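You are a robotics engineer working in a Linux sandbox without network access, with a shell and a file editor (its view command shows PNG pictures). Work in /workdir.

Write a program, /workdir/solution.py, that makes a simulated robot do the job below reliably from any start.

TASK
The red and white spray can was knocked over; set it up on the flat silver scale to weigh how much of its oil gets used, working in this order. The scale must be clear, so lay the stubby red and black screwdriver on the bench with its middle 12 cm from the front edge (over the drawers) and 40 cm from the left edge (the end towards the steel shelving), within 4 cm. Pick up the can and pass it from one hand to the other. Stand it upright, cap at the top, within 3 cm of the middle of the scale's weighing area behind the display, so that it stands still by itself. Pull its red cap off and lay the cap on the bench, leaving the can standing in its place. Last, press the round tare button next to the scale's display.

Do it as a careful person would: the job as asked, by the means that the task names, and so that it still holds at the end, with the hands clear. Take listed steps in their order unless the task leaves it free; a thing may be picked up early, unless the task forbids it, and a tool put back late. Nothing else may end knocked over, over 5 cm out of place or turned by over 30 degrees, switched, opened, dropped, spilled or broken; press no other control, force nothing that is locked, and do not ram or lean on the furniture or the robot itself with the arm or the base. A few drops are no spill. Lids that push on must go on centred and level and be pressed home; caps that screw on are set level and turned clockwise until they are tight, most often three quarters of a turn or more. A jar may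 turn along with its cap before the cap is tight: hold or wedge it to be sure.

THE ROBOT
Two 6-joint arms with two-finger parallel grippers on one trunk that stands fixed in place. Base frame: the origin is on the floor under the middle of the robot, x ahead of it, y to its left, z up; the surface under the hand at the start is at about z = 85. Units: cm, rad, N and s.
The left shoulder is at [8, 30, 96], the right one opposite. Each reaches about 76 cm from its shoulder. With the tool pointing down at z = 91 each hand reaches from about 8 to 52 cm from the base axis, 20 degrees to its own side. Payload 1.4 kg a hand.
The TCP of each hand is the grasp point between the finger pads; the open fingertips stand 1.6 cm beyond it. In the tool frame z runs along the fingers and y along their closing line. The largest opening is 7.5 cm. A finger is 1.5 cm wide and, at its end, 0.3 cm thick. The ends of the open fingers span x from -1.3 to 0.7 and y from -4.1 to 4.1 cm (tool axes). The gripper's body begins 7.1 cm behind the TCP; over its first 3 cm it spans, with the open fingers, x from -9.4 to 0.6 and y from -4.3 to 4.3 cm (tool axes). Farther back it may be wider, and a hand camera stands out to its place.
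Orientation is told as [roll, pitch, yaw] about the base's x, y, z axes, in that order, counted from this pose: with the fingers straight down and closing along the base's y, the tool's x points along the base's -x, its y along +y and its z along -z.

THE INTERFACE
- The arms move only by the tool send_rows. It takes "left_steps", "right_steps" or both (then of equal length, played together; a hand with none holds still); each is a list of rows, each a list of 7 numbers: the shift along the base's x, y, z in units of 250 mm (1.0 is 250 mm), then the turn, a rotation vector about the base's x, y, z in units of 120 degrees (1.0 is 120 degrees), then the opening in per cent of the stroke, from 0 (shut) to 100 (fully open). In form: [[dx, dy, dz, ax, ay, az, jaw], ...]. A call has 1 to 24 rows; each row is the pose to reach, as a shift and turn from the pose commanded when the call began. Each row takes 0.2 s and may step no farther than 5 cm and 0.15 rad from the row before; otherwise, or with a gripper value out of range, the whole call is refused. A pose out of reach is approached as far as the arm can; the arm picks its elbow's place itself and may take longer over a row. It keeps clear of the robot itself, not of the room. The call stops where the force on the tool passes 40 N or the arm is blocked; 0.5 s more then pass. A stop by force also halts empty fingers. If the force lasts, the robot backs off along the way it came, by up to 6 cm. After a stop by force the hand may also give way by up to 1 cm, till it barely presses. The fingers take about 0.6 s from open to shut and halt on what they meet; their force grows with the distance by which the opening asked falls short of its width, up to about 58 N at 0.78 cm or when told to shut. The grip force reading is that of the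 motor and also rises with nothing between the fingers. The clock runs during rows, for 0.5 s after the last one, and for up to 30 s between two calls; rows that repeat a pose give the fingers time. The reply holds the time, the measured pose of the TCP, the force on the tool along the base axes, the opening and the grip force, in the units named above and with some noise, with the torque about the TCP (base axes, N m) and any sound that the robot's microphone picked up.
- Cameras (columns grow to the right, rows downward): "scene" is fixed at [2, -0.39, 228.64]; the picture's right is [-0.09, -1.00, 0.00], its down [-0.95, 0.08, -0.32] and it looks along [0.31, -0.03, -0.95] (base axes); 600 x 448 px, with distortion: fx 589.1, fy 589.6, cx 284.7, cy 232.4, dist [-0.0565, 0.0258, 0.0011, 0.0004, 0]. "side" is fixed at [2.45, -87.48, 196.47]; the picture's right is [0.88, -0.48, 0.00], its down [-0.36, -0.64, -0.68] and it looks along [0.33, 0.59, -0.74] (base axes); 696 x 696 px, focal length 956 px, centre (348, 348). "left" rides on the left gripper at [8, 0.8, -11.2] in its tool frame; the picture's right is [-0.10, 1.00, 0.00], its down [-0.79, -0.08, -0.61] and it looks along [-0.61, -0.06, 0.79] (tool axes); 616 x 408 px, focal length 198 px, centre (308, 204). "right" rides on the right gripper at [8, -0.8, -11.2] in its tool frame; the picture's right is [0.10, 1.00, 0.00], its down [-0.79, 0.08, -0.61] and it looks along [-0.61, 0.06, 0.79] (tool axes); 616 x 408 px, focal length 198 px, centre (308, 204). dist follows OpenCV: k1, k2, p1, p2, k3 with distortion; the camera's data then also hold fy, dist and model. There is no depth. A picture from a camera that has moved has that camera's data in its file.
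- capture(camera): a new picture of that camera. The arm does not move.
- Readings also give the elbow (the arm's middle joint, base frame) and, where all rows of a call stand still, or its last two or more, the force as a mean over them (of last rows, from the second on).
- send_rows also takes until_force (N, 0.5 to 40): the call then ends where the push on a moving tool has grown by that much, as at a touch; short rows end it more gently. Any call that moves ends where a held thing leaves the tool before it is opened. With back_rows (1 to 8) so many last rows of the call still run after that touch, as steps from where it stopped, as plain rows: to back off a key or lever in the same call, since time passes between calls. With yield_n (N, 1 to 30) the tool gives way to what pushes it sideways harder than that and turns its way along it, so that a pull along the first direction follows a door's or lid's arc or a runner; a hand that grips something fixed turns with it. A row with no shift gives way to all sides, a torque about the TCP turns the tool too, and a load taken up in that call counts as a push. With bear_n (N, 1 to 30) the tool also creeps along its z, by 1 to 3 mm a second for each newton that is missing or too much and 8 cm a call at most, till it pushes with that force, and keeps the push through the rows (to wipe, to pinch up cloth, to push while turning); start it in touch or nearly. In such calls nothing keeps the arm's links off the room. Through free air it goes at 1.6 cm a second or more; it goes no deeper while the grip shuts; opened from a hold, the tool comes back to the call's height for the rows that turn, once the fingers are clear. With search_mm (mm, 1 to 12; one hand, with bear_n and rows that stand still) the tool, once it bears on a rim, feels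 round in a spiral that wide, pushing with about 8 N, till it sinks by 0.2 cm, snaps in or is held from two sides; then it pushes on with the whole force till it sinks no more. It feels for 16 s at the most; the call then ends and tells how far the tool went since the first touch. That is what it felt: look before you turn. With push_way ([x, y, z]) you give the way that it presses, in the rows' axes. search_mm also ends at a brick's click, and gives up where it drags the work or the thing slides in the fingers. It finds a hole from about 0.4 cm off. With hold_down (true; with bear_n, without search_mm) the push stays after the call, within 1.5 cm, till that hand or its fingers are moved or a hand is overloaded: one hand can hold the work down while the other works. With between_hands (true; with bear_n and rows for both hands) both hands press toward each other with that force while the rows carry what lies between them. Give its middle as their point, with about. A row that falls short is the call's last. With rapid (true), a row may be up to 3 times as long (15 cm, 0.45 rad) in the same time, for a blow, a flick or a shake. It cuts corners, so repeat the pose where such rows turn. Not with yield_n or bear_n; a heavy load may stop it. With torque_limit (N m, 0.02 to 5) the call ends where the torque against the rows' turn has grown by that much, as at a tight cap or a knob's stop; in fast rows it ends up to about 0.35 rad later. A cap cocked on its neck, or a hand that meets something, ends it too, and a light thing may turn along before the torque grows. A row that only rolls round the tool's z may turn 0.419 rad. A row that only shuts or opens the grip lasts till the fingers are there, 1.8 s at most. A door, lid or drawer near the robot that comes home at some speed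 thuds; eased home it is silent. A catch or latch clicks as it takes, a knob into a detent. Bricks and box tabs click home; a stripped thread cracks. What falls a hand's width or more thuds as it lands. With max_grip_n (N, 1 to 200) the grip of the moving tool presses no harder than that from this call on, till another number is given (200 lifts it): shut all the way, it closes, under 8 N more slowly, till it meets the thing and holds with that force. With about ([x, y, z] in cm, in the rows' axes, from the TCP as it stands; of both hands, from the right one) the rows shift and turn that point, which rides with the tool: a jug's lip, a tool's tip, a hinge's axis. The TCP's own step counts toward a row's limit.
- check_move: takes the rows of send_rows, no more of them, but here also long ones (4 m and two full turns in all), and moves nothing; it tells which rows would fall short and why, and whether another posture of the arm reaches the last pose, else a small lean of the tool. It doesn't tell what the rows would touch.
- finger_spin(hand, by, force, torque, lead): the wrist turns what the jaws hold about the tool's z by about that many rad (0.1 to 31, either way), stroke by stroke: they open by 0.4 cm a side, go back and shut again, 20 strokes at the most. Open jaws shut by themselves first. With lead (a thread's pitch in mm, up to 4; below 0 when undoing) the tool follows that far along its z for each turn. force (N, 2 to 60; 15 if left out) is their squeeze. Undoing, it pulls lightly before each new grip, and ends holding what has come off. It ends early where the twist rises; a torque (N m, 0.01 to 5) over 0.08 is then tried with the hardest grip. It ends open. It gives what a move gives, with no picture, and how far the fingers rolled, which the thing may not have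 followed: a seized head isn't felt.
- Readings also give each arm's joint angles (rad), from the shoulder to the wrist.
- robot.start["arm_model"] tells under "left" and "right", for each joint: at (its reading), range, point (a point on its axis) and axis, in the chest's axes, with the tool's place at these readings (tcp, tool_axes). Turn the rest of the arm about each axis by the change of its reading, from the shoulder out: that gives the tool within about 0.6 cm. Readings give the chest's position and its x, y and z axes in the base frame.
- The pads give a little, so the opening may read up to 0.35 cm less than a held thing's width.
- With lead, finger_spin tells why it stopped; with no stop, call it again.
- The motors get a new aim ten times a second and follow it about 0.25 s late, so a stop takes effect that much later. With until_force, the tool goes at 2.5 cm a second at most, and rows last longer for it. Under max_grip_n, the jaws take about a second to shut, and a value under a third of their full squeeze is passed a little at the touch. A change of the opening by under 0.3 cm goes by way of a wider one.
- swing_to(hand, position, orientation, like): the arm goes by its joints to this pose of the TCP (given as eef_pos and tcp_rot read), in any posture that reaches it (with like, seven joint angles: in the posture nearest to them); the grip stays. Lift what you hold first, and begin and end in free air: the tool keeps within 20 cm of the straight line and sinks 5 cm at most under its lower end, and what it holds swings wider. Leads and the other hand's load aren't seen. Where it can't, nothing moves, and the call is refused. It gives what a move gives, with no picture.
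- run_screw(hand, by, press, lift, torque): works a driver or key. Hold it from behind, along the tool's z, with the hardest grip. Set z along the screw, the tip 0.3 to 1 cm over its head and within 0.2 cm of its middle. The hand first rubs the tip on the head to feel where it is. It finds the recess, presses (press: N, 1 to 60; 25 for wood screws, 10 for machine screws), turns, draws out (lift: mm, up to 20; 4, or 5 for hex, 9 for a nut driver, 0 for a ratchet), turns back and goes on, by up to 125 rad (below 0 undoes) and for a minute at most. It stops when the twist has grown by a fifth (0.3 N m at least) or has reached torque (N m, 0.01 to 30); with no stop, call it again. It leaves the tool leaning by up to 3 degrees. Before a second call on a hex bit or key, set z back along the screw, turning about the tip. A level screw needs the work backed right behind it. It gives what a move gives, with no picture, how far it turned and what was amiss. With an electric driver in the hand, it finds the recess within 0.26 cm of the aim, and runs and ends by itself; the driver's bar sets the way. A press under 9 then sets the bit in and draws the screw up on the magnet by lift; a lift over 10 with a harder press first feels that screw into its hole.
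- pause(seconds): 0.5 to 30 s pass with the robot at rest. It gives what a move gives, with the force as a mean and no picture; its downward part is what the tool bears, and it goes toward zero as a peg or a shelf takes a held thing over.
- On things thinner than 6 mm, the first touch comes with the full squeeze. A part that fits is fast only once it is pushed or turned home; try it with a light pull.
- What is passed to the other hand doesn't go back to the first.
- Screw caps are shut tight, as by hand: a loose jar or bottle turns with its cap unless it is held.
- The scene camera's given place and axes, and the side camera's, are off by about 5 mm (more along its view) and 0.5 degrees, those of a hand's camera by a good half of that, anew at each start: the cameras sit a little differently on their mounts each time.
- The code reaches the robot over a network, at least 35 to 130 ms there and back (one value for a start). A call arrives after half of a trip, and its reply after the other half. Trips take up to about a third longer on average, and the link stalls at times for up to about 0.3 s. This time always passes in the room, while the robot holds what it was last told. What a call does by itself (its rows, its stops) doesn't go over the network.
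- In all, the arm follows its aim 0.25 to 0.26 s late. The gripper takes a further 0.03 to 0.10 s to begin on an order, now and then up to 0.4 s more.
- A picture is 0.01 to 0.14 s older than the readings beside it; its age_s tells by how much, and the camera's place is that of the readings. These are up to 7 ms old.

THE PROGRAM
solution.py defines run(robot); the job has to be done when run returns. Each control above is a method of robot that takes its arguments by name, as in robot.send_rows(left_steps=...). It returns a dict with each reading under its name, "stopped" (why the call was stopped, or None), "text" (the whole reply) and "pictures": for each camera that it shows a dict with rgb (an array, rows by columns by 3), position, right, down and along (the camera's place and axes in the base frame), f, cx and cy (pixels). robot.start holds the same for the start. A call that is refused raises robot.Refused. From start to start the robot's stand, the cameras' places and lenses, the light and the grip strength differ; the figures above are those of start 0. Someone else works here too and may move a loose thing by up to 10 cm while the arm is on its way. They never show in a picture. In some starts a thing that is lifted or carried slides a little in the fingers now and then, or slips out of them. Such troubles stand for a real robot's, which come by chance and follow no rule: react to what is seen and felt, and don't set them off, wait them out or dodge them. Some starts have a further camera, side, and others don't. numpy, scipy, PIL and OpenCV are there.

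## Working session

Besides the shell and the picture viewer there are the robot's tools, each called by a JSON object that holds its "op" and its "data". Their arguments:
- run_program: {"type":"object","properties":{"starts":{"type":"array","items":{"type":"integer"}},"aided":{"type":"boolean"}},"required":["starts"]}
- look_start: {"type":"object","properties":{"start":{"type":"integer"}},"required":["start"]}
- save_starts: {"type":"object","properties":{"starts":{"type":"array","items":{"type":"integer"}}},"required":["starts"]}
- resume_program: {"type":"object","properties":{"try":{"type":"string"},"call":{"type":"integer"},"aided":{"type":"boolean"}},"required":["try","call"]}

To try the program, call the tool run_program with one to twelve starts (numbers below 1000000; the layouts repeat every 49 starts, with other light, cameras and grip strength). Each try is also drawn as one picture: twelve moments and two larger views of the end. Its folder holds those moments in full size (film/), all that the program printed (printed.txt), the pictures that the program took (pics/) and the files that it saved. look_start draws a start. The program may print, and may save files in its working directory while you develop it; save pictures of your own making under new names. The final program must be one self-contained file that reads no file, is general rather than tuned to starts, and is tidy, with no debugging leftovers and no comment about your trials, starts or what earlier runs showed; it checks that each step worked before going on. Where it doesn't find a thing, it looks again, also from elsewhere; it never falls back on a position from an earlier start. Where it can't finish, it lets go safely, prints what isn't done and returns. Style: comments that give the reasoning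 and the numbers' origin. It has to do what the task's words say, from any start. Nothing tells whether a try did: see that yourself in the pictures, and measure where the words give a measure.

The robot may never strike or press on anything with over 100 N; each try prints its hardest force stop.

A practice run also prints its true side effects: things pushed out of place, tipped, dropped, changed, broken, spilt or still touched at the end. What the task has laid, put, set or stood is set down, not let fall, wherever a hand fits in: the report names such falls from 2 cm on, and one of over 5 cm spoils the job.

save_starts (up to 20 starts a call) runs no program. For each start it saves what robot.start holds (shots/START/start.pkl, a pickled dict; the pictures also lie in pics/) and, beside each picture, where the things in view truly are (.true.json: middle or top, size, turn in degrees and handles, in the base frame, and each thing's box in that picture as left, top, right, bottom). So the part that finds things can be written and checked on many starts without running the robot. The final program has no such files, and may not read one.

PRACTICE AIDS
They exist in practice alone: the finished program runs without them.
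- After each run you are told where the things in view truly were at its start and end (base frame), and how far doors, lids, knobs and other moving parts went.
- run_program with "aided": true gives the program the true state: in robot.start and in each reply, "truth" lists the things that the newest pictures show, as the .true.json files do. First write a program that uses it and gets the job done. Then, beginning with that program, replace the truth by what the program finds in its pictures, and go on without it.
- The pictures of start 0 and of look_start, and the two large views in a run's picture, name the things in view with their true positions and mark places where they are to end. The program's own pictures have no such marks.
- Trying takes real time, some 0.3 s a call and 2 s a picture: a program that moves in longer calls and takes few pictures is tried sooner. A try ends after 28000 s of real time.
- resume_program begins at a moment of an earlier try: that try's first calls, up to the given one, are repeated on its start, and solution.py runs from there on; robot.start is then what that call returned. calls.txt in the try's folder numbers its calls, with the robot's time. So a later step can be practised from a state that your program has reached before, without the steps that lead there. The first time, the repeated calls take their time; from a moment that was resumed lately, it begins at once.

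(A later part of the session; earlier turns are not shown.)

View /workdir/v/a.png

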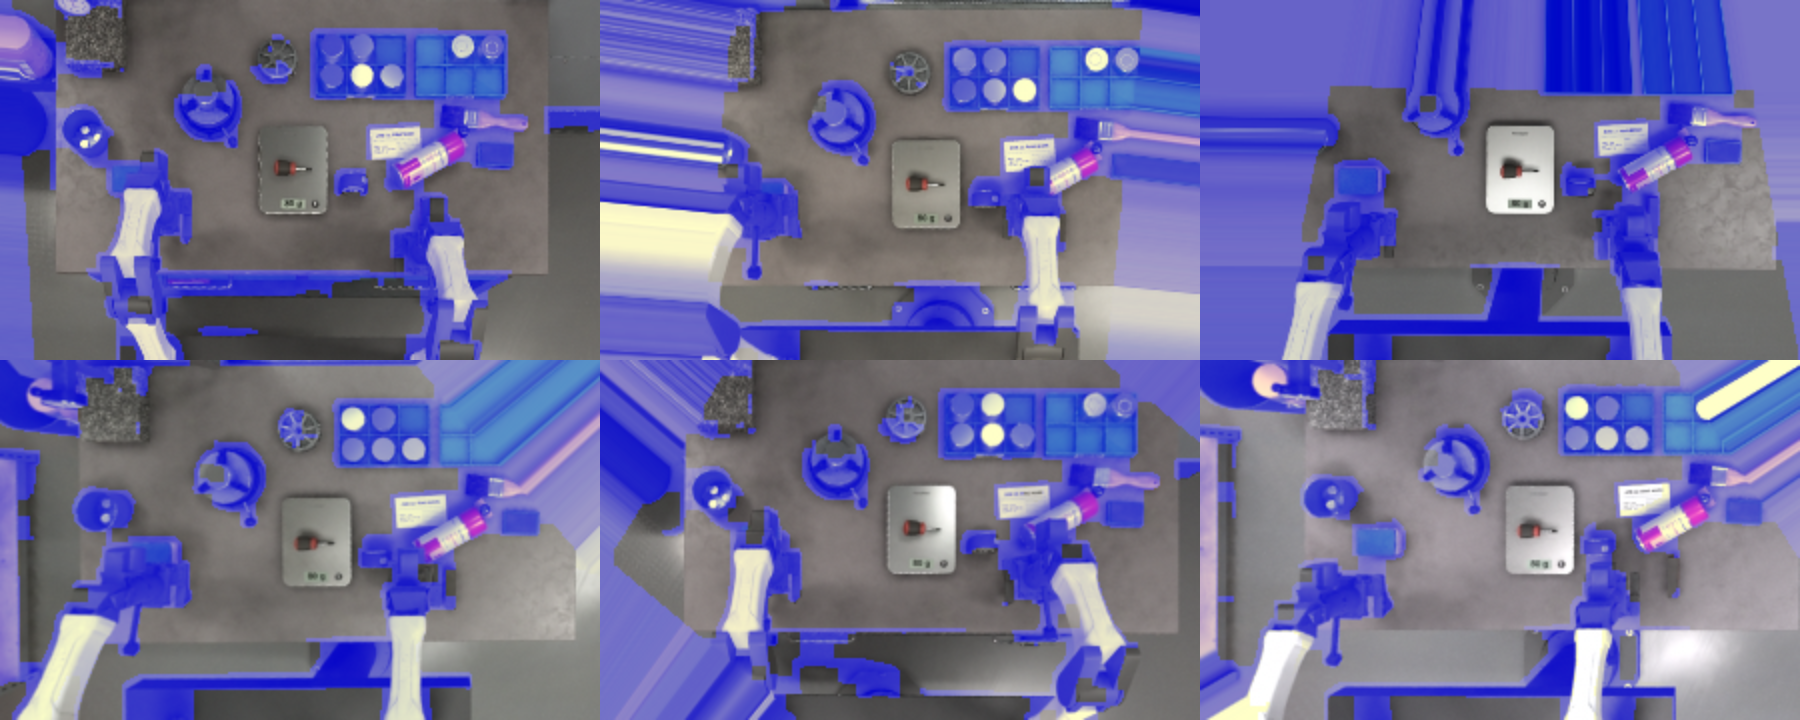

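```bash
cd /workdir; ls; ls src dev runs; cat src/a_geom.py
```

```text
dev
mont.py
pics
runs
shots
solution.py
src
start0
summ.py
v
dev:
calib.pkl
calib.py
calib2.py
common.py
e1.py
e2.py
e3.py
e4.py
e5.py
exp_base.py
grid.py
kin.py
reach.py
rect.py
show.py
sysid.py
t1.py
t2.py
t3.py
t4.py

runs:
003_start0
004_start0
005_start0
005_start4
005_start7
006_start0
007_start0
007_start11

src:
a_geom.py
b_vision.py
"""Clear the scale, stand the spray can on it by way of a hand-over, uncap it and tare.

The scene camera says roughly where things are. Each grip is then aimed by the camera of the
hand that makes it, by fitting a model of the thing to its picture: the can leaves only 0.45 cm
a side between the open fingers, less than the arms' readings are off.

Lengths are in cm and angles in rad, unless a name or a comment says degrees. A pose is a 4 x 4
matrix in the base frame; most functions also take a stack of them, to rate many at once.
"""
import cv2
import numpy as np
from scipy.optimize import least_squares
from scipy.spatial.transform import Rotation

BENCH_Z = 85.0                      # given with the task
GOAL_FROM_FRONT, GOAL_FROM_LEFT = 12.0, 40.0

# Sizes of the things, measured in pictures. The scale's frame lies in the middle of its top,
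# with x pointing away from the display.
SCALE_HALF = np.array([11.0, 8.5])
SCALE_HEIGHT = 1.8
PAN = np.array([1.8, 0.0, 0.0])     # middle of the area behind the display
DISPLAY = np.array([-8.6, 0.0, 0.0])
DISPLAY_HALF = np.array([1.2, 3.0])
TARE = np.array([-8.6, -5.5, 0.25])
TARE_RADIUS = 0.9
# Round things have z along their axis, from the can's foot, the cap's rim or the handle's butt.
CAN_RADIUS, CAN_LENGTH = 3.3, 17.6
CAP_SEAT, CAP_LENGTH = 13.0, 4.6
NOZZLE_TOP = 16.2
DRIVER_RADIUS, DRIVER_LENGTH, HANDLE_MIDDLE = 1.7, 9.5, 2.3
CLUTTER_HEIGHT = 7.5                # the tape measure, the stamp and the chuck's lever are lower

STROKE = 7.5                        # largest opening of the jaws
UP = np.array([0.0, 0.0, 1.0])


class Trouble(Exception):
    """A step did not work; it may be tried again after a fresh look."""


# ---------------------------------------------------------------------------------- geometry

def unit(v):
    return v / np.maximum(np.linalg.norm(v, axis=-1, keepdims=True), 1e-9)


def shift(x=0.0, y=0.0, z=0.0):
    """The pose(s) that only shift."""
    offset = np.stack(np.broadcast_arrays(x, y, z), -1)
    T = np.tile(np.eye(4), offset.shape[:-1] + (1, 1))
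    T[..., :3, 3] = offset
    return T


def turn(x=0.0, y=0.0, z=0.0):
    """The pose(s) that only turn, by this rotation vector."""
    vector = np.stack(np.broadcast_arrays(x, y, z), -1).astype(float)
    T = np.tile(np.eye(4), vector.shape[:-1] + (1, 1))
    T[..., :3, :3] = Rotation.from_rotvec(vector.reshape(-1, 3)).as_matrix().reshape(
        vector.shape + (3,))
    return T


def place(T):
    return T[..., :3, 3]


def axis(T, i=2):
    return T[..., :3, i]


def moved(T, by):
    """T shifted along the base axes."""
    return shift(*np.moveaxis(np.asarray(by, float), -1, 0)) @ T


def turned(T, by):
    """T turned on the spot about the base axes."""
    out = turn(*np.moveaxis(np.asarray(by, float), -1, 0)) @ T
    out[..., :3, 3] = place(T)
    return out


def apply(T, points):
    """Points (n x 3) of the frame T, in the frame that T is given in."""
    return np.asarray(points, float) @ np.swapaxes(T[..., :3, :3], -1, -2) + T[..., None, :3, 3]


def at(T, point):
    return apply(T, [point])[..., 0, :]


def rotation_between(A, B):
    """The rotation vector about the base axes that turns A into B."""
    return Rotation.from_matrix(B[..., :3, :3] @ np.swapaxes(A[..., :3, :3], -1, -2)).as_rotvec()


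def heading(v):
    return np.arctan2(v[..., 1], v[..., 0])


def lean(T):
    """Degrees between a thing's axis and the vertical."""
    return np.degrees(np.arccos(np.clip(T[..., 2, 2], -1, 1)))


def aim(azimuth, pitch, roll=0.0):
    """A tool that points along azimuth and pitch below the horizon, its camera underneath."""
    return turn(z=azimuth) @ turn(y=np.pi / 2 + pitch) @ turn(z=roll)


def lying(azimuth):
    """A round thing with its axis level along azimuth and its x pointing down."""
    return aim(azimuth, 0.0)


def grid(*values):
    """Every combination of the values, as flat arrays."""
    return [g.ravel() for g in np.meshgrid(*values, indexing="ij")]


def degrees(first, last, step):
    return np.radians(np.arange(first, last + step / 2, step))


def ramp(x, low, high):
    return np.clip((x - low) / (high - low), 0, 1)


# -------------------------------------------------------------------------------- kinematics

# Link sizes and joint ranges as robot.start["arm_model"] gives them. The joints are counted so
# that both arms are alike: swivel, shoulder, elbow, wrist pitch, wrist yaw, roll.
SHOULDER_OUT, SHOULDER_Z = 2.0, 96.0
UPPER_ARM, FOREARM, ELBOW_BEND, WRIST_LINK = 26.39, 25.22, 0.240, 7.41
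WRIST_TO_TCP = np.array([4.4, 0.0, 16.63])
JOINT_LOW = np.array([-2.58, -1.53, 0.03, -1.535, -1.535, -2.06])
JOINT_HIGH = np.array([2.58, 2.06, 3.05, 1.535, 1.535, 2.06])


def forward(root, q):
    """Tool pose(s) of the arm whose swivel axis stands at root."""
    swivel, shoulder, elbow, pitch, yaw, roll = np.moveaxis(q, -1, 0)
    return (shift(*root, SHOULDER_Z) @ turn(z=swivel) @ shift(x=SHOULDER_OUT)
            @ turn(y=shoulder) @ shift(z=UPPER_ARM) @ turn(y=elbow - ELBOW_BEND) @ shift(z=FOREARM)
            @ turn(y=pitch + ELBOW_BEND) @ shift(z=WRIST_LINK) @ turn(x=yaw) @ turn(z=roll)
            @ shift(*WRIST_TO_TCP))


def inverse(root, T):
    """Joint angles for tool pose(s), and the cm to spare (below 0: out of reach)."""
    wrist = at(T, -WRIST_TO_TCP) - [*root, SHOULDER_Z]
    swivel = heading(wrist)
    local = turn(z=-swivel) @ T
    slope = np.arctan2(local[..., 0, 2], local[..., 2, 2]) % (2 * np.pi)
    yaw = -np.arcsin(np.clip(local[..., 1, 2], -1, 1))
    roll = np.arctan2(local[..., 1, 0], local[..., 1, 1])
    out = np.hypot(wrist[..., 0], wrist[..., 1]) - SHOULDER_OUT - WRIST_LINK * np.sin(slope)
    up = wrist[..., 2] - WRIST_LINK * np.cos(slope)
    span = np.hypot(out, up)
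    bend = np.arccos(np.clip(
        (span ** 2 - UPPER_ARM ** 2 - FOREARM ** 2) / (2 * UPPER_ARM * FOREARM), -1, 1))
    shoulder = np.arctan2(out, up) - np.arctan2(
        FOREARM * np.sin(bend), UPPER_ARM + FOREARM * np.cos(bend))
    elbow = bend + ELBOW_BEND
    q = np.stack([swivel, shoulder, elbow, slope - shoulder - elbow, yaw, roll], -1)
    # A joint's last rad counts as 10 cm, about the lever that a wrist joint has.
    spare = np.minimum(10 * np.minimum(q - JOINT_LOW, JOINT_HIGH - q).min(-1),
                       UPPER_ARM + FOREARM - span)
    return q, spare


def joint_axes(q):
    """Columns: the four directions that the joints turn about (three of them are parallel)."""
    link = turn(z=q[..., 0]) @ turn(y=q[..., 1:4].sum(-1))
    return np.stack([np.broadcast_to(UP, axis(link).shape), axis(link, 1), axis(link, 0),
                     axis(link @ turn(x=q[..., 4]))], -1)


def hand_points(opening=STROKE):
    """Corners of the fingers, the body and the camera in the tool frame.

    From the given sizes and from pictures of the hand: a finger is a wedge, straight on the
    camera's side, that widens and thickens towards its root."""
    half = opening / 2
    one_side = np.array([
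        [0.7, half + 0.3, 1.6], [-0.9, half + 0.3, 1.6], [0.7, half + 1.1, -2.0],
        [-4.2, half + 1.1, -2.0], [0.7, half + 2.9, -4.5], [0.7, half + 2.9, -6.6],
        [-9.4, half + 2.9, -5.5], [0.6, 4.3, -9.0], [-9.4, 4.3, -9.0], [-1.5, 2.9, -20.0],
        [4.0, 1.0, -12.5], [10.3, 1.8, -12.0], [8.9, 1.8, -10.5], [8.8, 1.8, -13.5]])
    return np.vstack([one_side, one_side * [1, -1, 1]])
```

```bash
cd /workdir; cat src/b_vision.py
```

```text
# ------------------------------------------------------------------------------------ vision

class View:
    """A picture, its camera's pose, and the colour cues that the models are rated by."""

    def __init__(self, picture):
        self.rgb = np.asarray(picture["rgb"], np.uint8)
        self.focal = np.array([picture["f"], picture.get("fy", picture["f"])])
        # The given centre counts from the picture's corner, array indices from a pixel's middle.
        self.centre = np.array([picture["cx"], picture["cy"]]) - 0.5
        self.dist = picture.get("dist")
        self.pose = shift(*picture["position"])
        self.pose[:3, :3] = Rotation.from_matrix(
            np.array([picture[k] for k in ("right", "down", "along")]).T).as_matrix()
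        self.clear = np.ones(self.rgb.shape[:2], np.float32)    # 0 where the own hand hides it

        # Ratios of colours, so that exposure and shade matter little; the 12 grey levels that
        # are added keep the grain of dark parts from counting.
        r, g, b = cv2.split(cv2.GaussianBlur(self.rgb.astype(np.float32), (0, 0), 0.6) + 12)
        redness = (r - np.maximum(g, b)) / r
        light = np.log((r + g + b) / 3)
        self.tone = np.dstack([light, 1.5 * np.log(r / g), 1.5 * np.log(b / g)])
        red = ramp(redness, 0.2, 0.45)
        lit = ramp(light - np.median(light), -0.75, -0.25)
        self.kinds = np.dstack([red, (1 - red) * lit, (1 - red) * (1 - lit), np.ones_like(red)])

    def project(self, points):
        local = ((points - place(self.pose)) @ self.pose[:3, :3]).astype(np.float32)
        depth = np.maximum(local[..., 2], 0.05)
        x, y = local[..., 0] / depth, local[..., 1] / depth
        if self.dist is not None:
            k1, k2, p1, p2, k3 = map(float, self.dist)
            r2 = x * x + y * y
            gain = 1 + r2 * (k1 + r2 * (k2 + r2 * k3))
            x, y = (x * gain + 2 * p1 * x * y + p2 * (r2 + 2 * x * x),
                    y * gain + 2 * p2 * x * y + p1 * (r2 + 2 * y * y))
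        return (np.stack([x, y], -1) * self.focal + self.centre).astype(np.float32)

    def rays(self, pixels):
        """Directions through n pixels, in the camera's frame."""
        flat = (pixels - self.centre) / self.focal
        if self.dist is not None and len(flat):
            flat = cv2.undistortPoints(flat[:, None], np.eye(3), np.float64(self.dist))[:, 0]
        return np.c_[flat, np.ones(len(flat))]

    def hide(self, points):
        """Leave out what lies behind the hull of these points."""
        cv2.fillConvexPoly(self.clear, cv2.convexHull(self.project(points).round().astype(int)), 0)

    def edges(self, points, beyond):
        """How marked (0 to 1) an edge is at points, across the way to beyond; and the pixels
        just inside of it."""
        pixels = self.project(points)
        step = 1.1 * unit(self.project(beyond) - pixels)
        jump = np.linalg.norm(read(self.tone, pixels + step) - read(self.tone, pixels - step),
                              axis=-1)
        return jump / (jump + 0.3), pixels - 1.6 * step


def read(image, pixels, border=cv2.BORDER_REPLICATE):
    """The image's values at an n x m array of pixels."""
    return cv2.remap(image, np.ascontiguousarray(pixels, np.float32), None, cv2.INTER_LINEAR,
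                     borderMode=border)


def in_sight(view, pixels):
    return read(view.clear, pixels, cv2.BORDER_CONSTANT)


def plane(frame, low, high, step):
    """A grid of points in the xy plane of a frame."""
    x, y = np.meshgrid(np.arange(low[0], high[0], step), np.arange(low[1], high[1], step),
                       indexing="ij")
    return place(frame) + x[..., None] * axis(frame, 0) + y[..., None] * axis(frame, 1)


class Model:
    """A thing's look. probe() tells, for each pose and each of many spots, how well the picture
    agrees there (0 to 1), and that spot's weight, which is 0 where it is out of sight."""

    middle = np.zeros(3)

    def rate(self, view, poses):
        """Agreement for many poses; a spot out of sight counts as a poor match."""
        scores = []
        for chunk in np.array_split(poses, len(poses) // 1500 + 1):
            agree, weight = self.probe(view, chunk)
            scores.append(0.3 + ((agree - 0.3) * weight).sum(1))
        return np.concatenate(scores)

    def fit(self, view, guess, spread):
        """The pose near guess that agrees best, and the agreement of what is in sight of it.

        spread is how far off guess may be along and about its own axes, in cm and degrees. The
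        search draws poses, keeps the best tenth and draws again round those."""
        spread = np.r_[spread[:3], np.radians(spread[3:])]
        pivot = shift(*self.middle)

        def poses(steps):
            steps = (steps * spread).T
            return guess @ pivot @ shift(*steps[:3]) @ turn(*steps[3:]) @ np.linalg.inv(pivot)

        random = np.random.default_rng(0)
        mean, cover = np.zeros(6), np.eye(6)
        best = np.zeros((1, 6))
        for count in [1200, 600, 400] + [240] * 15:
            steps = np.vstack([mean, best[:5], random.multivariate_normal(mean, cover, count)])
            steps[:, spread == 0] = 0
            agree, weight = self.probe(view, poses(steps))
            if count < 400:     # the same spots for all, else the fit is drawn into full sight
                weight = weight[:1]
            score = ((agree - 0.3) * weight).sum(1) - 0.002 * (steps ** 2).sum(1)
            best = steps[np.argsort(-score)[:24]]
            mean = best.mean(0)
            cover = 0.4 * cover + 0.6 * np.cov(best.T)
        pose = poses(np.array([mean, best[0]]))
        agree, weight = self.probe(view, pose)
        score = (agree * weight).sum(1) / np.maximum(weight.sum(1), 0.4)
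        chosen = int(score[1] > score[0] + 0.02)
        return pose[chosen], score[chosen]

    def search(self, view, poses, spread):
        """Fit the few best of many rough poses; the winner and its agreement."""
        found, top = None, 0.0
        scores = self.rate(view, poses) if len(poses) else np.zeros(0)
        for _ in range(3):
            if not len(poses):
                break
            first = poses[scores.argmax()]
            pose = self.fit(view, first, spread)[0]
            score = self.rate(view, pose[None])[0]
            if score > top:
                found, top = pose, score
            other = ((np.linalg.norm(place(poses) - place(first), axis=1) > 2.5)
                     & (scores > top - 0.2))
            poses, scores = poses[other], scores[other]
        return found, top


RED, PALE, DARK, ANY = range(4)


class Round(Model):
    """A thing turned about its z, of bands (height, radius, height, radius, colour, weight)."""

    ACROSS = np.linspace(-0.8, 0.8, 7)      # shares of the half that faces the camera

    def __init__(self, bands):
        self.length = bands[-1][2]
        self.radius = max(band[1] for band in bands)
        self.middle = np.array([0, 0, self.length / 2])
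        rings, seams = [], []
        for i, (h0, r0, h1, r1, kind, weight) in enumerate(bands):
            slope = (r1 - r0) / (h1 - h0)
            count = int(np.clip(2 * np.hypot(h1 - h0, r1 - r0), 2, 6))
            for t in (np.arange(count) + 0.5) / count:
                rings.append((h0 + t * (h1 - h0), r0 + t * (r1 - r0), slope, kind, weight / count))
            # An edge runs round the thing where its red ends, and round a flat foot.
            for h, r, way in ((h0, r0, -1), (h1, r1, 1)):
                goes_on = 0 <= i + way < len(bands) and bands[i + way][4] == RED
                if r > 1 and (h == 0 or kind == RED and not goes_on):
                    seams.append((h, r, slope, kind, way))
        self.rings, self.seams = np.array(rings).T, np.array(seams).T

    def surface(self, view, poses, rings, across):
        """Points spread over the side of each ring that faces the camera (across = 1 is the
        outline), the normals there, and the cosine of the half angle that is in sight."""
        h, r, slope = rings[:3, :, None]
        eye = at(np.linalg.inv(poses), place(view.pose))[:, None, None]
        cosine = (r + slope * (eye[..., 2] - h)) / (np.hypot(eye[..., 0], eye[..., 1]) + 1e-6)
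        angle = heading(eye) + across * np.arccos(np.clip(cosine, -1, 1))
        c, s, one = np.cos(angle), np.sin(angle), np.ones_like(angle)
        flat = (len(poses), -1, 3)
        return (np.stack([r * c, r * s, h * one], -1).reshape(flat),
                unit(np.stack([c, s, -slope * one], -1)).reshape(flat),
                (cosine * one).reshape(flat[:2]))

    def probe(self, view, poses):
        def match(pixels, kinds):
            return read(view.kinds, pixels)[:, np.arange(len(kinds)), kinds.astype(int)]

        kind, weight = self.rings[3:]
        n = len(self.ACROSS)
        parts = []      # agreement, full weight, in sight

        points, _, cosine = self.surface(view, poses, self.rings, self.ACROSS)
        pixels = view.project(apply(poses, points))
        parts.append((match(pixels, kind.repeat(n)),
                      (weight * (kind != ANY)).repeat(n) / n * (cosine < 1), pixels))

        points, normals, cosine = self.surface(view, poses, self.rings, np.array([-1, 1]))
        beyond = apply(poses, points + 0.6 * normals)
        marked, inside = view.edges(apply(poses, points), beyond)
        outline = weight.repeat(2) / 2 * (abs(cosine) < 1)
        parts.append((marked * (0.3 + 0.7 * match(inside, kind.repeat(2))), 1.5 * outline, inside))
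        pixels = view.project(beyond)       # the red must not go on outside
        parts.append((0.6 - 0.6 * read(view.kinds, pixels)[..., RED], 0.5 * outline, pixels))

        points, _, cosine = self.surface(view, poses, self.seams, self.ACROSS)
        kind, way = self.seams[3:].repeat(n, axis=1)
        marked, inside = view.edges(apply(poses, points),
                                    apply(poses, points + 0.1 * way[:, None] * UP))
        parts.append((marked * match(inside, kind), 0.25 / n * (cosine < 1), inside))

        agree, weight, pixels = (np.concatenate(column, 1) for column in zip(*parts))
        return agree, weight / (weight.sum(1, keepdims=True) + 1e-9) * in_sight(view, pixels)


# Profiles measured in close pictures. The lower half of the can's label is red in front and
# mostly white behind, so its colour is left open, like that of the bare metal foot.
CAP_BANDS = [(0.0, 3.22, 3.95, 3.1, RED, 1.0), (3.95, 3.1, 4.55, 2.8, RED, 0.2),
             (4.55, 2.8, CAP_LENGTH, 0.5, RED, 0.2)]
BODY_BANDS = [(0.0, 3.3, 0.3, 3.3, ANY, 0.1), (0.5, 3.22, 1.67, 3.22, RED, 0.7),
              (1.67, 3.22, 6.2, 3.22, ANY, 0.5), (6.2, 3.22, 12.6, 3.22, PALE, 0.7)]
CAN = Round(BODY_BANDS + [(h0 + CAP_SEAT, r0, h1 + CAP_SEAT, *rest)
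                          for h0, r0, h1, *rest in CAP_BANDS])
CAP = Round(CAP_BANDS)
HANDLE = Round([(0.0, 0.3, 0.5, 1.25, RED, 0.4), (0.5, 1.25, 0.92, 1.73, RED, 0.4),
                (0.92, 1.73, 2.4, 1.7, DARK, 0.6), (2.4, 1.7, 4.07, 1.35, DARK, 0.5),
                (4.07, 1.15, 5.15, 1.1, RED, 0.6)])


def rectangle(centre, half, margin, count):
    """Points along a rectangle's sides, and the outward directions."""
    t = np.linspace(-1, 1, count)[:, None]
    points, normals = [], []
    for i, sign in zip(*grid([0, 1], [-1, 1])):
        out, along = sign * np.eye(3)[i], np.eye(3)[1 - i]
        points.append(centre + half[i] * out + t * (half[1 - i] - margin) * along)
        normals.append(np.tile(out, (count, 1)))
    return np.vstack(points), np.vstack(normals)


def circle(count):
    return axis(turn(z=np.arange(count) * 2 * np.pi / count), 0)


class Scale(Model):
    """The top mirrors the room, so only edges and local contrasts count: the outline, the
    greenish display and the dark button."""

    def probe(self, view, poses):
        rim, rim_out = rectangle(np.zeros(3), SCALE_HALF - 0.05, 2.0, 12)   # round corners
        display, display_out = rectangle(DISPLAY, DISPLAY_HALF, 0.3, 6)
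        ring = circle(12)
        parts = []
        for points, out, weight in ((rim, rim_out, 0.4), (display, display_out, 0.2),
                                    (TARE + TARE_RADIUS * ring, ring, 0.1)):
            parts.append((*view.edges(apply(poses, points), apply(poses, points + 0.1 * out)),
                          weight))
        # The button is darker, and the display less red and blue, than what is round them.
        for inner, outer, cue, weight in (
                (TARE + 0.6 * ring, TARE + 1.5 * ring, [2.0, 0, 0], 0.15),
                (display - 0.35 * display_out, display + 0.6 * display_out, [0, 6.0, 6.0], 0.15)):
            pixels = view.project(apply(poses, inner))
            contrast = read(view.tone, view.project(apply(poses, outer))) - read(view.tone, pixels)
            parts.append((np.tanh(contrast @ np.float32(cue)), pixels, weight))
        return (np.hstack([agree for agree, _, _ in parts]),
                np.hstack([in_sight(view, pixels) * weight / pixels.shape[1]
                           for _, pixels, weight in parts]))


class Fingers(Model):
    """The outline of the fully open fingers as their own camera sees it, in the tool frame."""

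    OUTER = [(0.65, y, z) for y, z in ((4.11, 0.8), (4.18, 0.4), (4.25, 0.0), (4.38, -0.8),
                                       (4.56, -1.5), (5.08, -2.5), (5.52, -3.5))]
    INNER = [(-0.9, 3.86, 1.5), (-1.6, 3.89, 0.9), (-2.4, 3.91, 0.0), (-3.2, 3.96, -0.9),
             (-4.2, 4.02, -2.0)]
    TIP = [(0.65, 3.9, 1.45)]

    def probe(self, view, poses):
        points = np.array(self.OUTER + self.INNER + self.TIP)
        out = np.array([(0, 1, 0.3)] * len(self.OUTER) + [(0, -1, 0)] * len(self.INNER) + [UP])
        points, out = (np.vstack([a, a * [1, -1, 1]]) for a in (points, out))
        marked, inside = view.edges(apply(poses, points), apply(poses, points + 0.1 * out))
        outside = view.project(apply(poses, points + 0.15 * out))
        darker = read(view.tone, inside)[..., 0] < read(view.tone, outside)[..., 0]
        return marked * darker, np.full(marked.shape, 1 / len(points))


SCALE, FINGERS = Scale(), Fingers()


def find_scale(view, around, reach):
    """Try the scale all ways round each dark spot that could be its button."""
    step = 0.25
    points = plane(shift(*around[:2], BENCH_Z + SCALE_HEIGHT + TARE[2]), (-reach,) * 2, (reach,) * 2, step)
    pixels = view.project(points)
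    light = read(view.tone, pixels)[..., 0]
    disc = cv2.getStructuringElement(cv2.MORPH_ELLIPSE, (11, 11))       # just over the button
    spot = cv2.GaussianBlur(cv2.morphologyEx(light, cv2.MORPH_BLACKHAT, disc), (0, 0), 2.5)
    spot *= (spot == cv2.dilate(spot, disc)) * in_sight(view, pixels)
    buttons = points.reshape(-1, 3)[np.argsort(-spot.ravel())[:80]]
    which, yaw = grid(np.arange(len(buttons)), degrees(0, 357, 3))
    poses = moved(turn(z=yaw) @ shift(*-TARE), buttons[which])
    return SCALE.search(view, poses, (0.4, 0.4, 0, 0, 0, 2))


def red_places(view, around, reach, height, step):
    """Places on a level grid at that height which look red."""
    points = plane(shift(*around[:2], height), (-reach,) * 2, (reach,) * 2, step)
    pixels = view.project(points)
    places = points[read(view.kinds, pixels)[..., RED] * in_sight(view, pixels) > 0.5]
    nearest = np.argsort(np.linalg.norm(places[:, :2] - around[:2], axis=1))
    return places[nearest[:500]]


def lying_poses(places, red_height):
    """Poses of a lying thing, all ways round, that put its red part at one of the places."""
    which, yaw = grid(np.arange(len(places)), degrees(0, 350, 10))
    return moved(lying(yaw) @ shift(z=-red_height), places[which])


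def first_long_edge(view, frame, reach, width):
    """How far along the x of a frame on the bench the first edge lies that runs right across a
    strip from y = width[0] to width[1]; None if there is none. Things on the bench are too
    short to pass for one."""
    step = 0.2
    pixels = view.project(plane(frame, (0, width[0]), (reach, width[1]), step))
    tone = cv2.blur(read(view.tone, pixels), (15, 1))       # grain averages out along the edge
    seen = cv2.erode(in_sight(view, pixels), np.ones((9, 19))) > 0.5
    jump = np.linalg.norm(tone[4:] - tone[:-4], axis=-1)
    strength = np.array([np.percentile(row[ok], 25) if ok.sum() * step > 11 else np.nan
                         for row, ok in zip(jump, seen[2:-2])])
    if np.isnan(strength).all():
        return None
    marked = np.flatnonzero(strength > max(0.04, 3.5 * np.nanpercentile(strength, 30)))
    if not len(marked):
        return None
    return (marked[0] + np.nanargmax(strength[marked[0]:marked[0] + 5]) + 2) * step


class Heights:
    """How high things may stand at each place, from a picture from above. It has no depth, so
    all that is not bare bench, or is out of sight, is taken to be as high as the tallest."""

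    STEP, LOW, HIGH = 0.5, np.array([10.0, -90.0]), np.array([100.0, 90.0])

    def __init__(self, view, scale):
        self.points = plane(shift(z=BENCH_Z + 1.5), self.LOW, self.HIGH, self.STEP)
        pixels = view.project(self.points)
        tone = cv2.GaussianBlur(read(view.tone, pixels), (0, 0), 0.8)
        outside = (abs((self.points - place(scale)) @ scale[:3, :2]) - SCALE_HALF).max(-1)
        bench = np.median(tone[(outside > 2) & (outside < 10)], axis=0)
        edge = np.linalg.norm(cv2.morphologyEx(tone, cv2.MORPH_GRADIENT, np.ones((3, 3))), axis=-1)
        thing = ((edge > 0.22) | (abs(tone - bench) > [0.6, 0.25, 0.25]).any(-1)) & (outside > 1.8)
        thing = np.uint8(thing | (in_sight(view, pixels) < 0.5))
        thing = cv2.morphologyEx(thing, cv2.MORPH_OPEN, np.ones((2, 2)))
        thing = cv2.morphologyEx(thing, cv2.MORPH_CLOSE, np.ones((7, 7)))
        self.top = np.float32(BENCH_Z + CLUTTER_HEIGHT * thing)
        self.top[outside < 0] = BENCH_Z + SCALE_HEIGHT

    def mark(self, thing, length, radius, top):
        """Enter the height of a known round thing, or of the surface that it has left."""
        for point in apply(thing, np.linspace(0, length, 12)[:, None] * UP):
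            self.top[np.linalg.norm(self.points[..., :2] - point[:2], axis=-1) < radius] = top

    def near(self, points, radius):
        """The greatest height within radius of each point."""
        size = 2 * round(radius / self.STEP) + 1
        top = cv2.dilate(self.top, cv2.getStructuringElement(cv2.MORPH_ELLIPSE, (size, size)))
        index = np.clip(np.round((points[..., :2] - self.LOW) / self.STEP).astype(int),
                        0, np.array(top.shape) - 1)
        return top[index[..., 0], index[..., 1]]

    def gap(self, points, radius):
        """How far the lowest of each set of points is above what stands within radius."""
        return (points[..., 2] - self.near(points, radius)).min(-1)


def room_lines(view):
    """The picture's straight edges, as rays through their middles and one end, and their
    lengths in pixels."""
    grey = cv2.cvtColor(view.rgb, cv2.COLOR_RGB2GRAY)
    found = cv2.createLineSegmentDetector().detect(np.uint8(255 * (grey / 255) ** 0.7))[0]
    if found is None:
        return np.zeros((0, 3)), np.zeros((0, 3)), np.zeros(0)
    ends = found.reshape(-1, 2, 2)
    length = np.linalg.norm(ends[:, 0] - ends[:, 1], axis=1)
    off_hand = read(cv2.erode(view.clear, np.ones((15, 15))), ends).min(1) > 0.5
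    keep = (length > 14) & off_hand
    return view.rays(ends[keep].mean(1)), view.rays(ends[keep, 0]), length[keep]


def level_by_room(view, room, spread):
    """The turn about the base axes that the camera's pose lacks, or None if it can't be told.

    Most straight edges in a workshop are plumb or run along the bench's sides (the axes of
    room), so they must point at one of three vanishing points."""
    middle, end, length = room_lines(view)
    if len(length) < 15:
        return None

    def misses(turns):      # pixels by which each edge's end misses each vanishing direction
        ways = room[:3, :3].T @ (turn(*turns.T) @ view.pose)[:, :3, :3]
        lines = np.cross(middle[None, :, None], ways[:, None])
        return (abs((lines * end[:, None]).sum(-1)) * view.focal[0]
                / (np.linalg.norm(lines[..., :2], axis=-1) + 1e-9))

    tries = np.random.default_rng(0).normal(size=(1000, 3))
    support = (length * np.exp(-0.5 * (misses(tries * spread).min(2)
                                       / (0.008 * length + 0.2)) ** 2)).sum(1)
    best = tries[support.argmax()]
    for tolerance in (0.8, 0.3):
        best = least_squares(lambda x: np.r_[misses(x[None] * spread)[0].min(1), 0.05 * x], best,
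                             loss="arctan", f_scale=tolerance).x
    # Two directions with several edges each are needed to pin down all three angles.
    counts = np.sort((misses(best[None] * spread)[0] < 0.3).sum(0))
    return best * spread if counts[1] >= 5 else None
```

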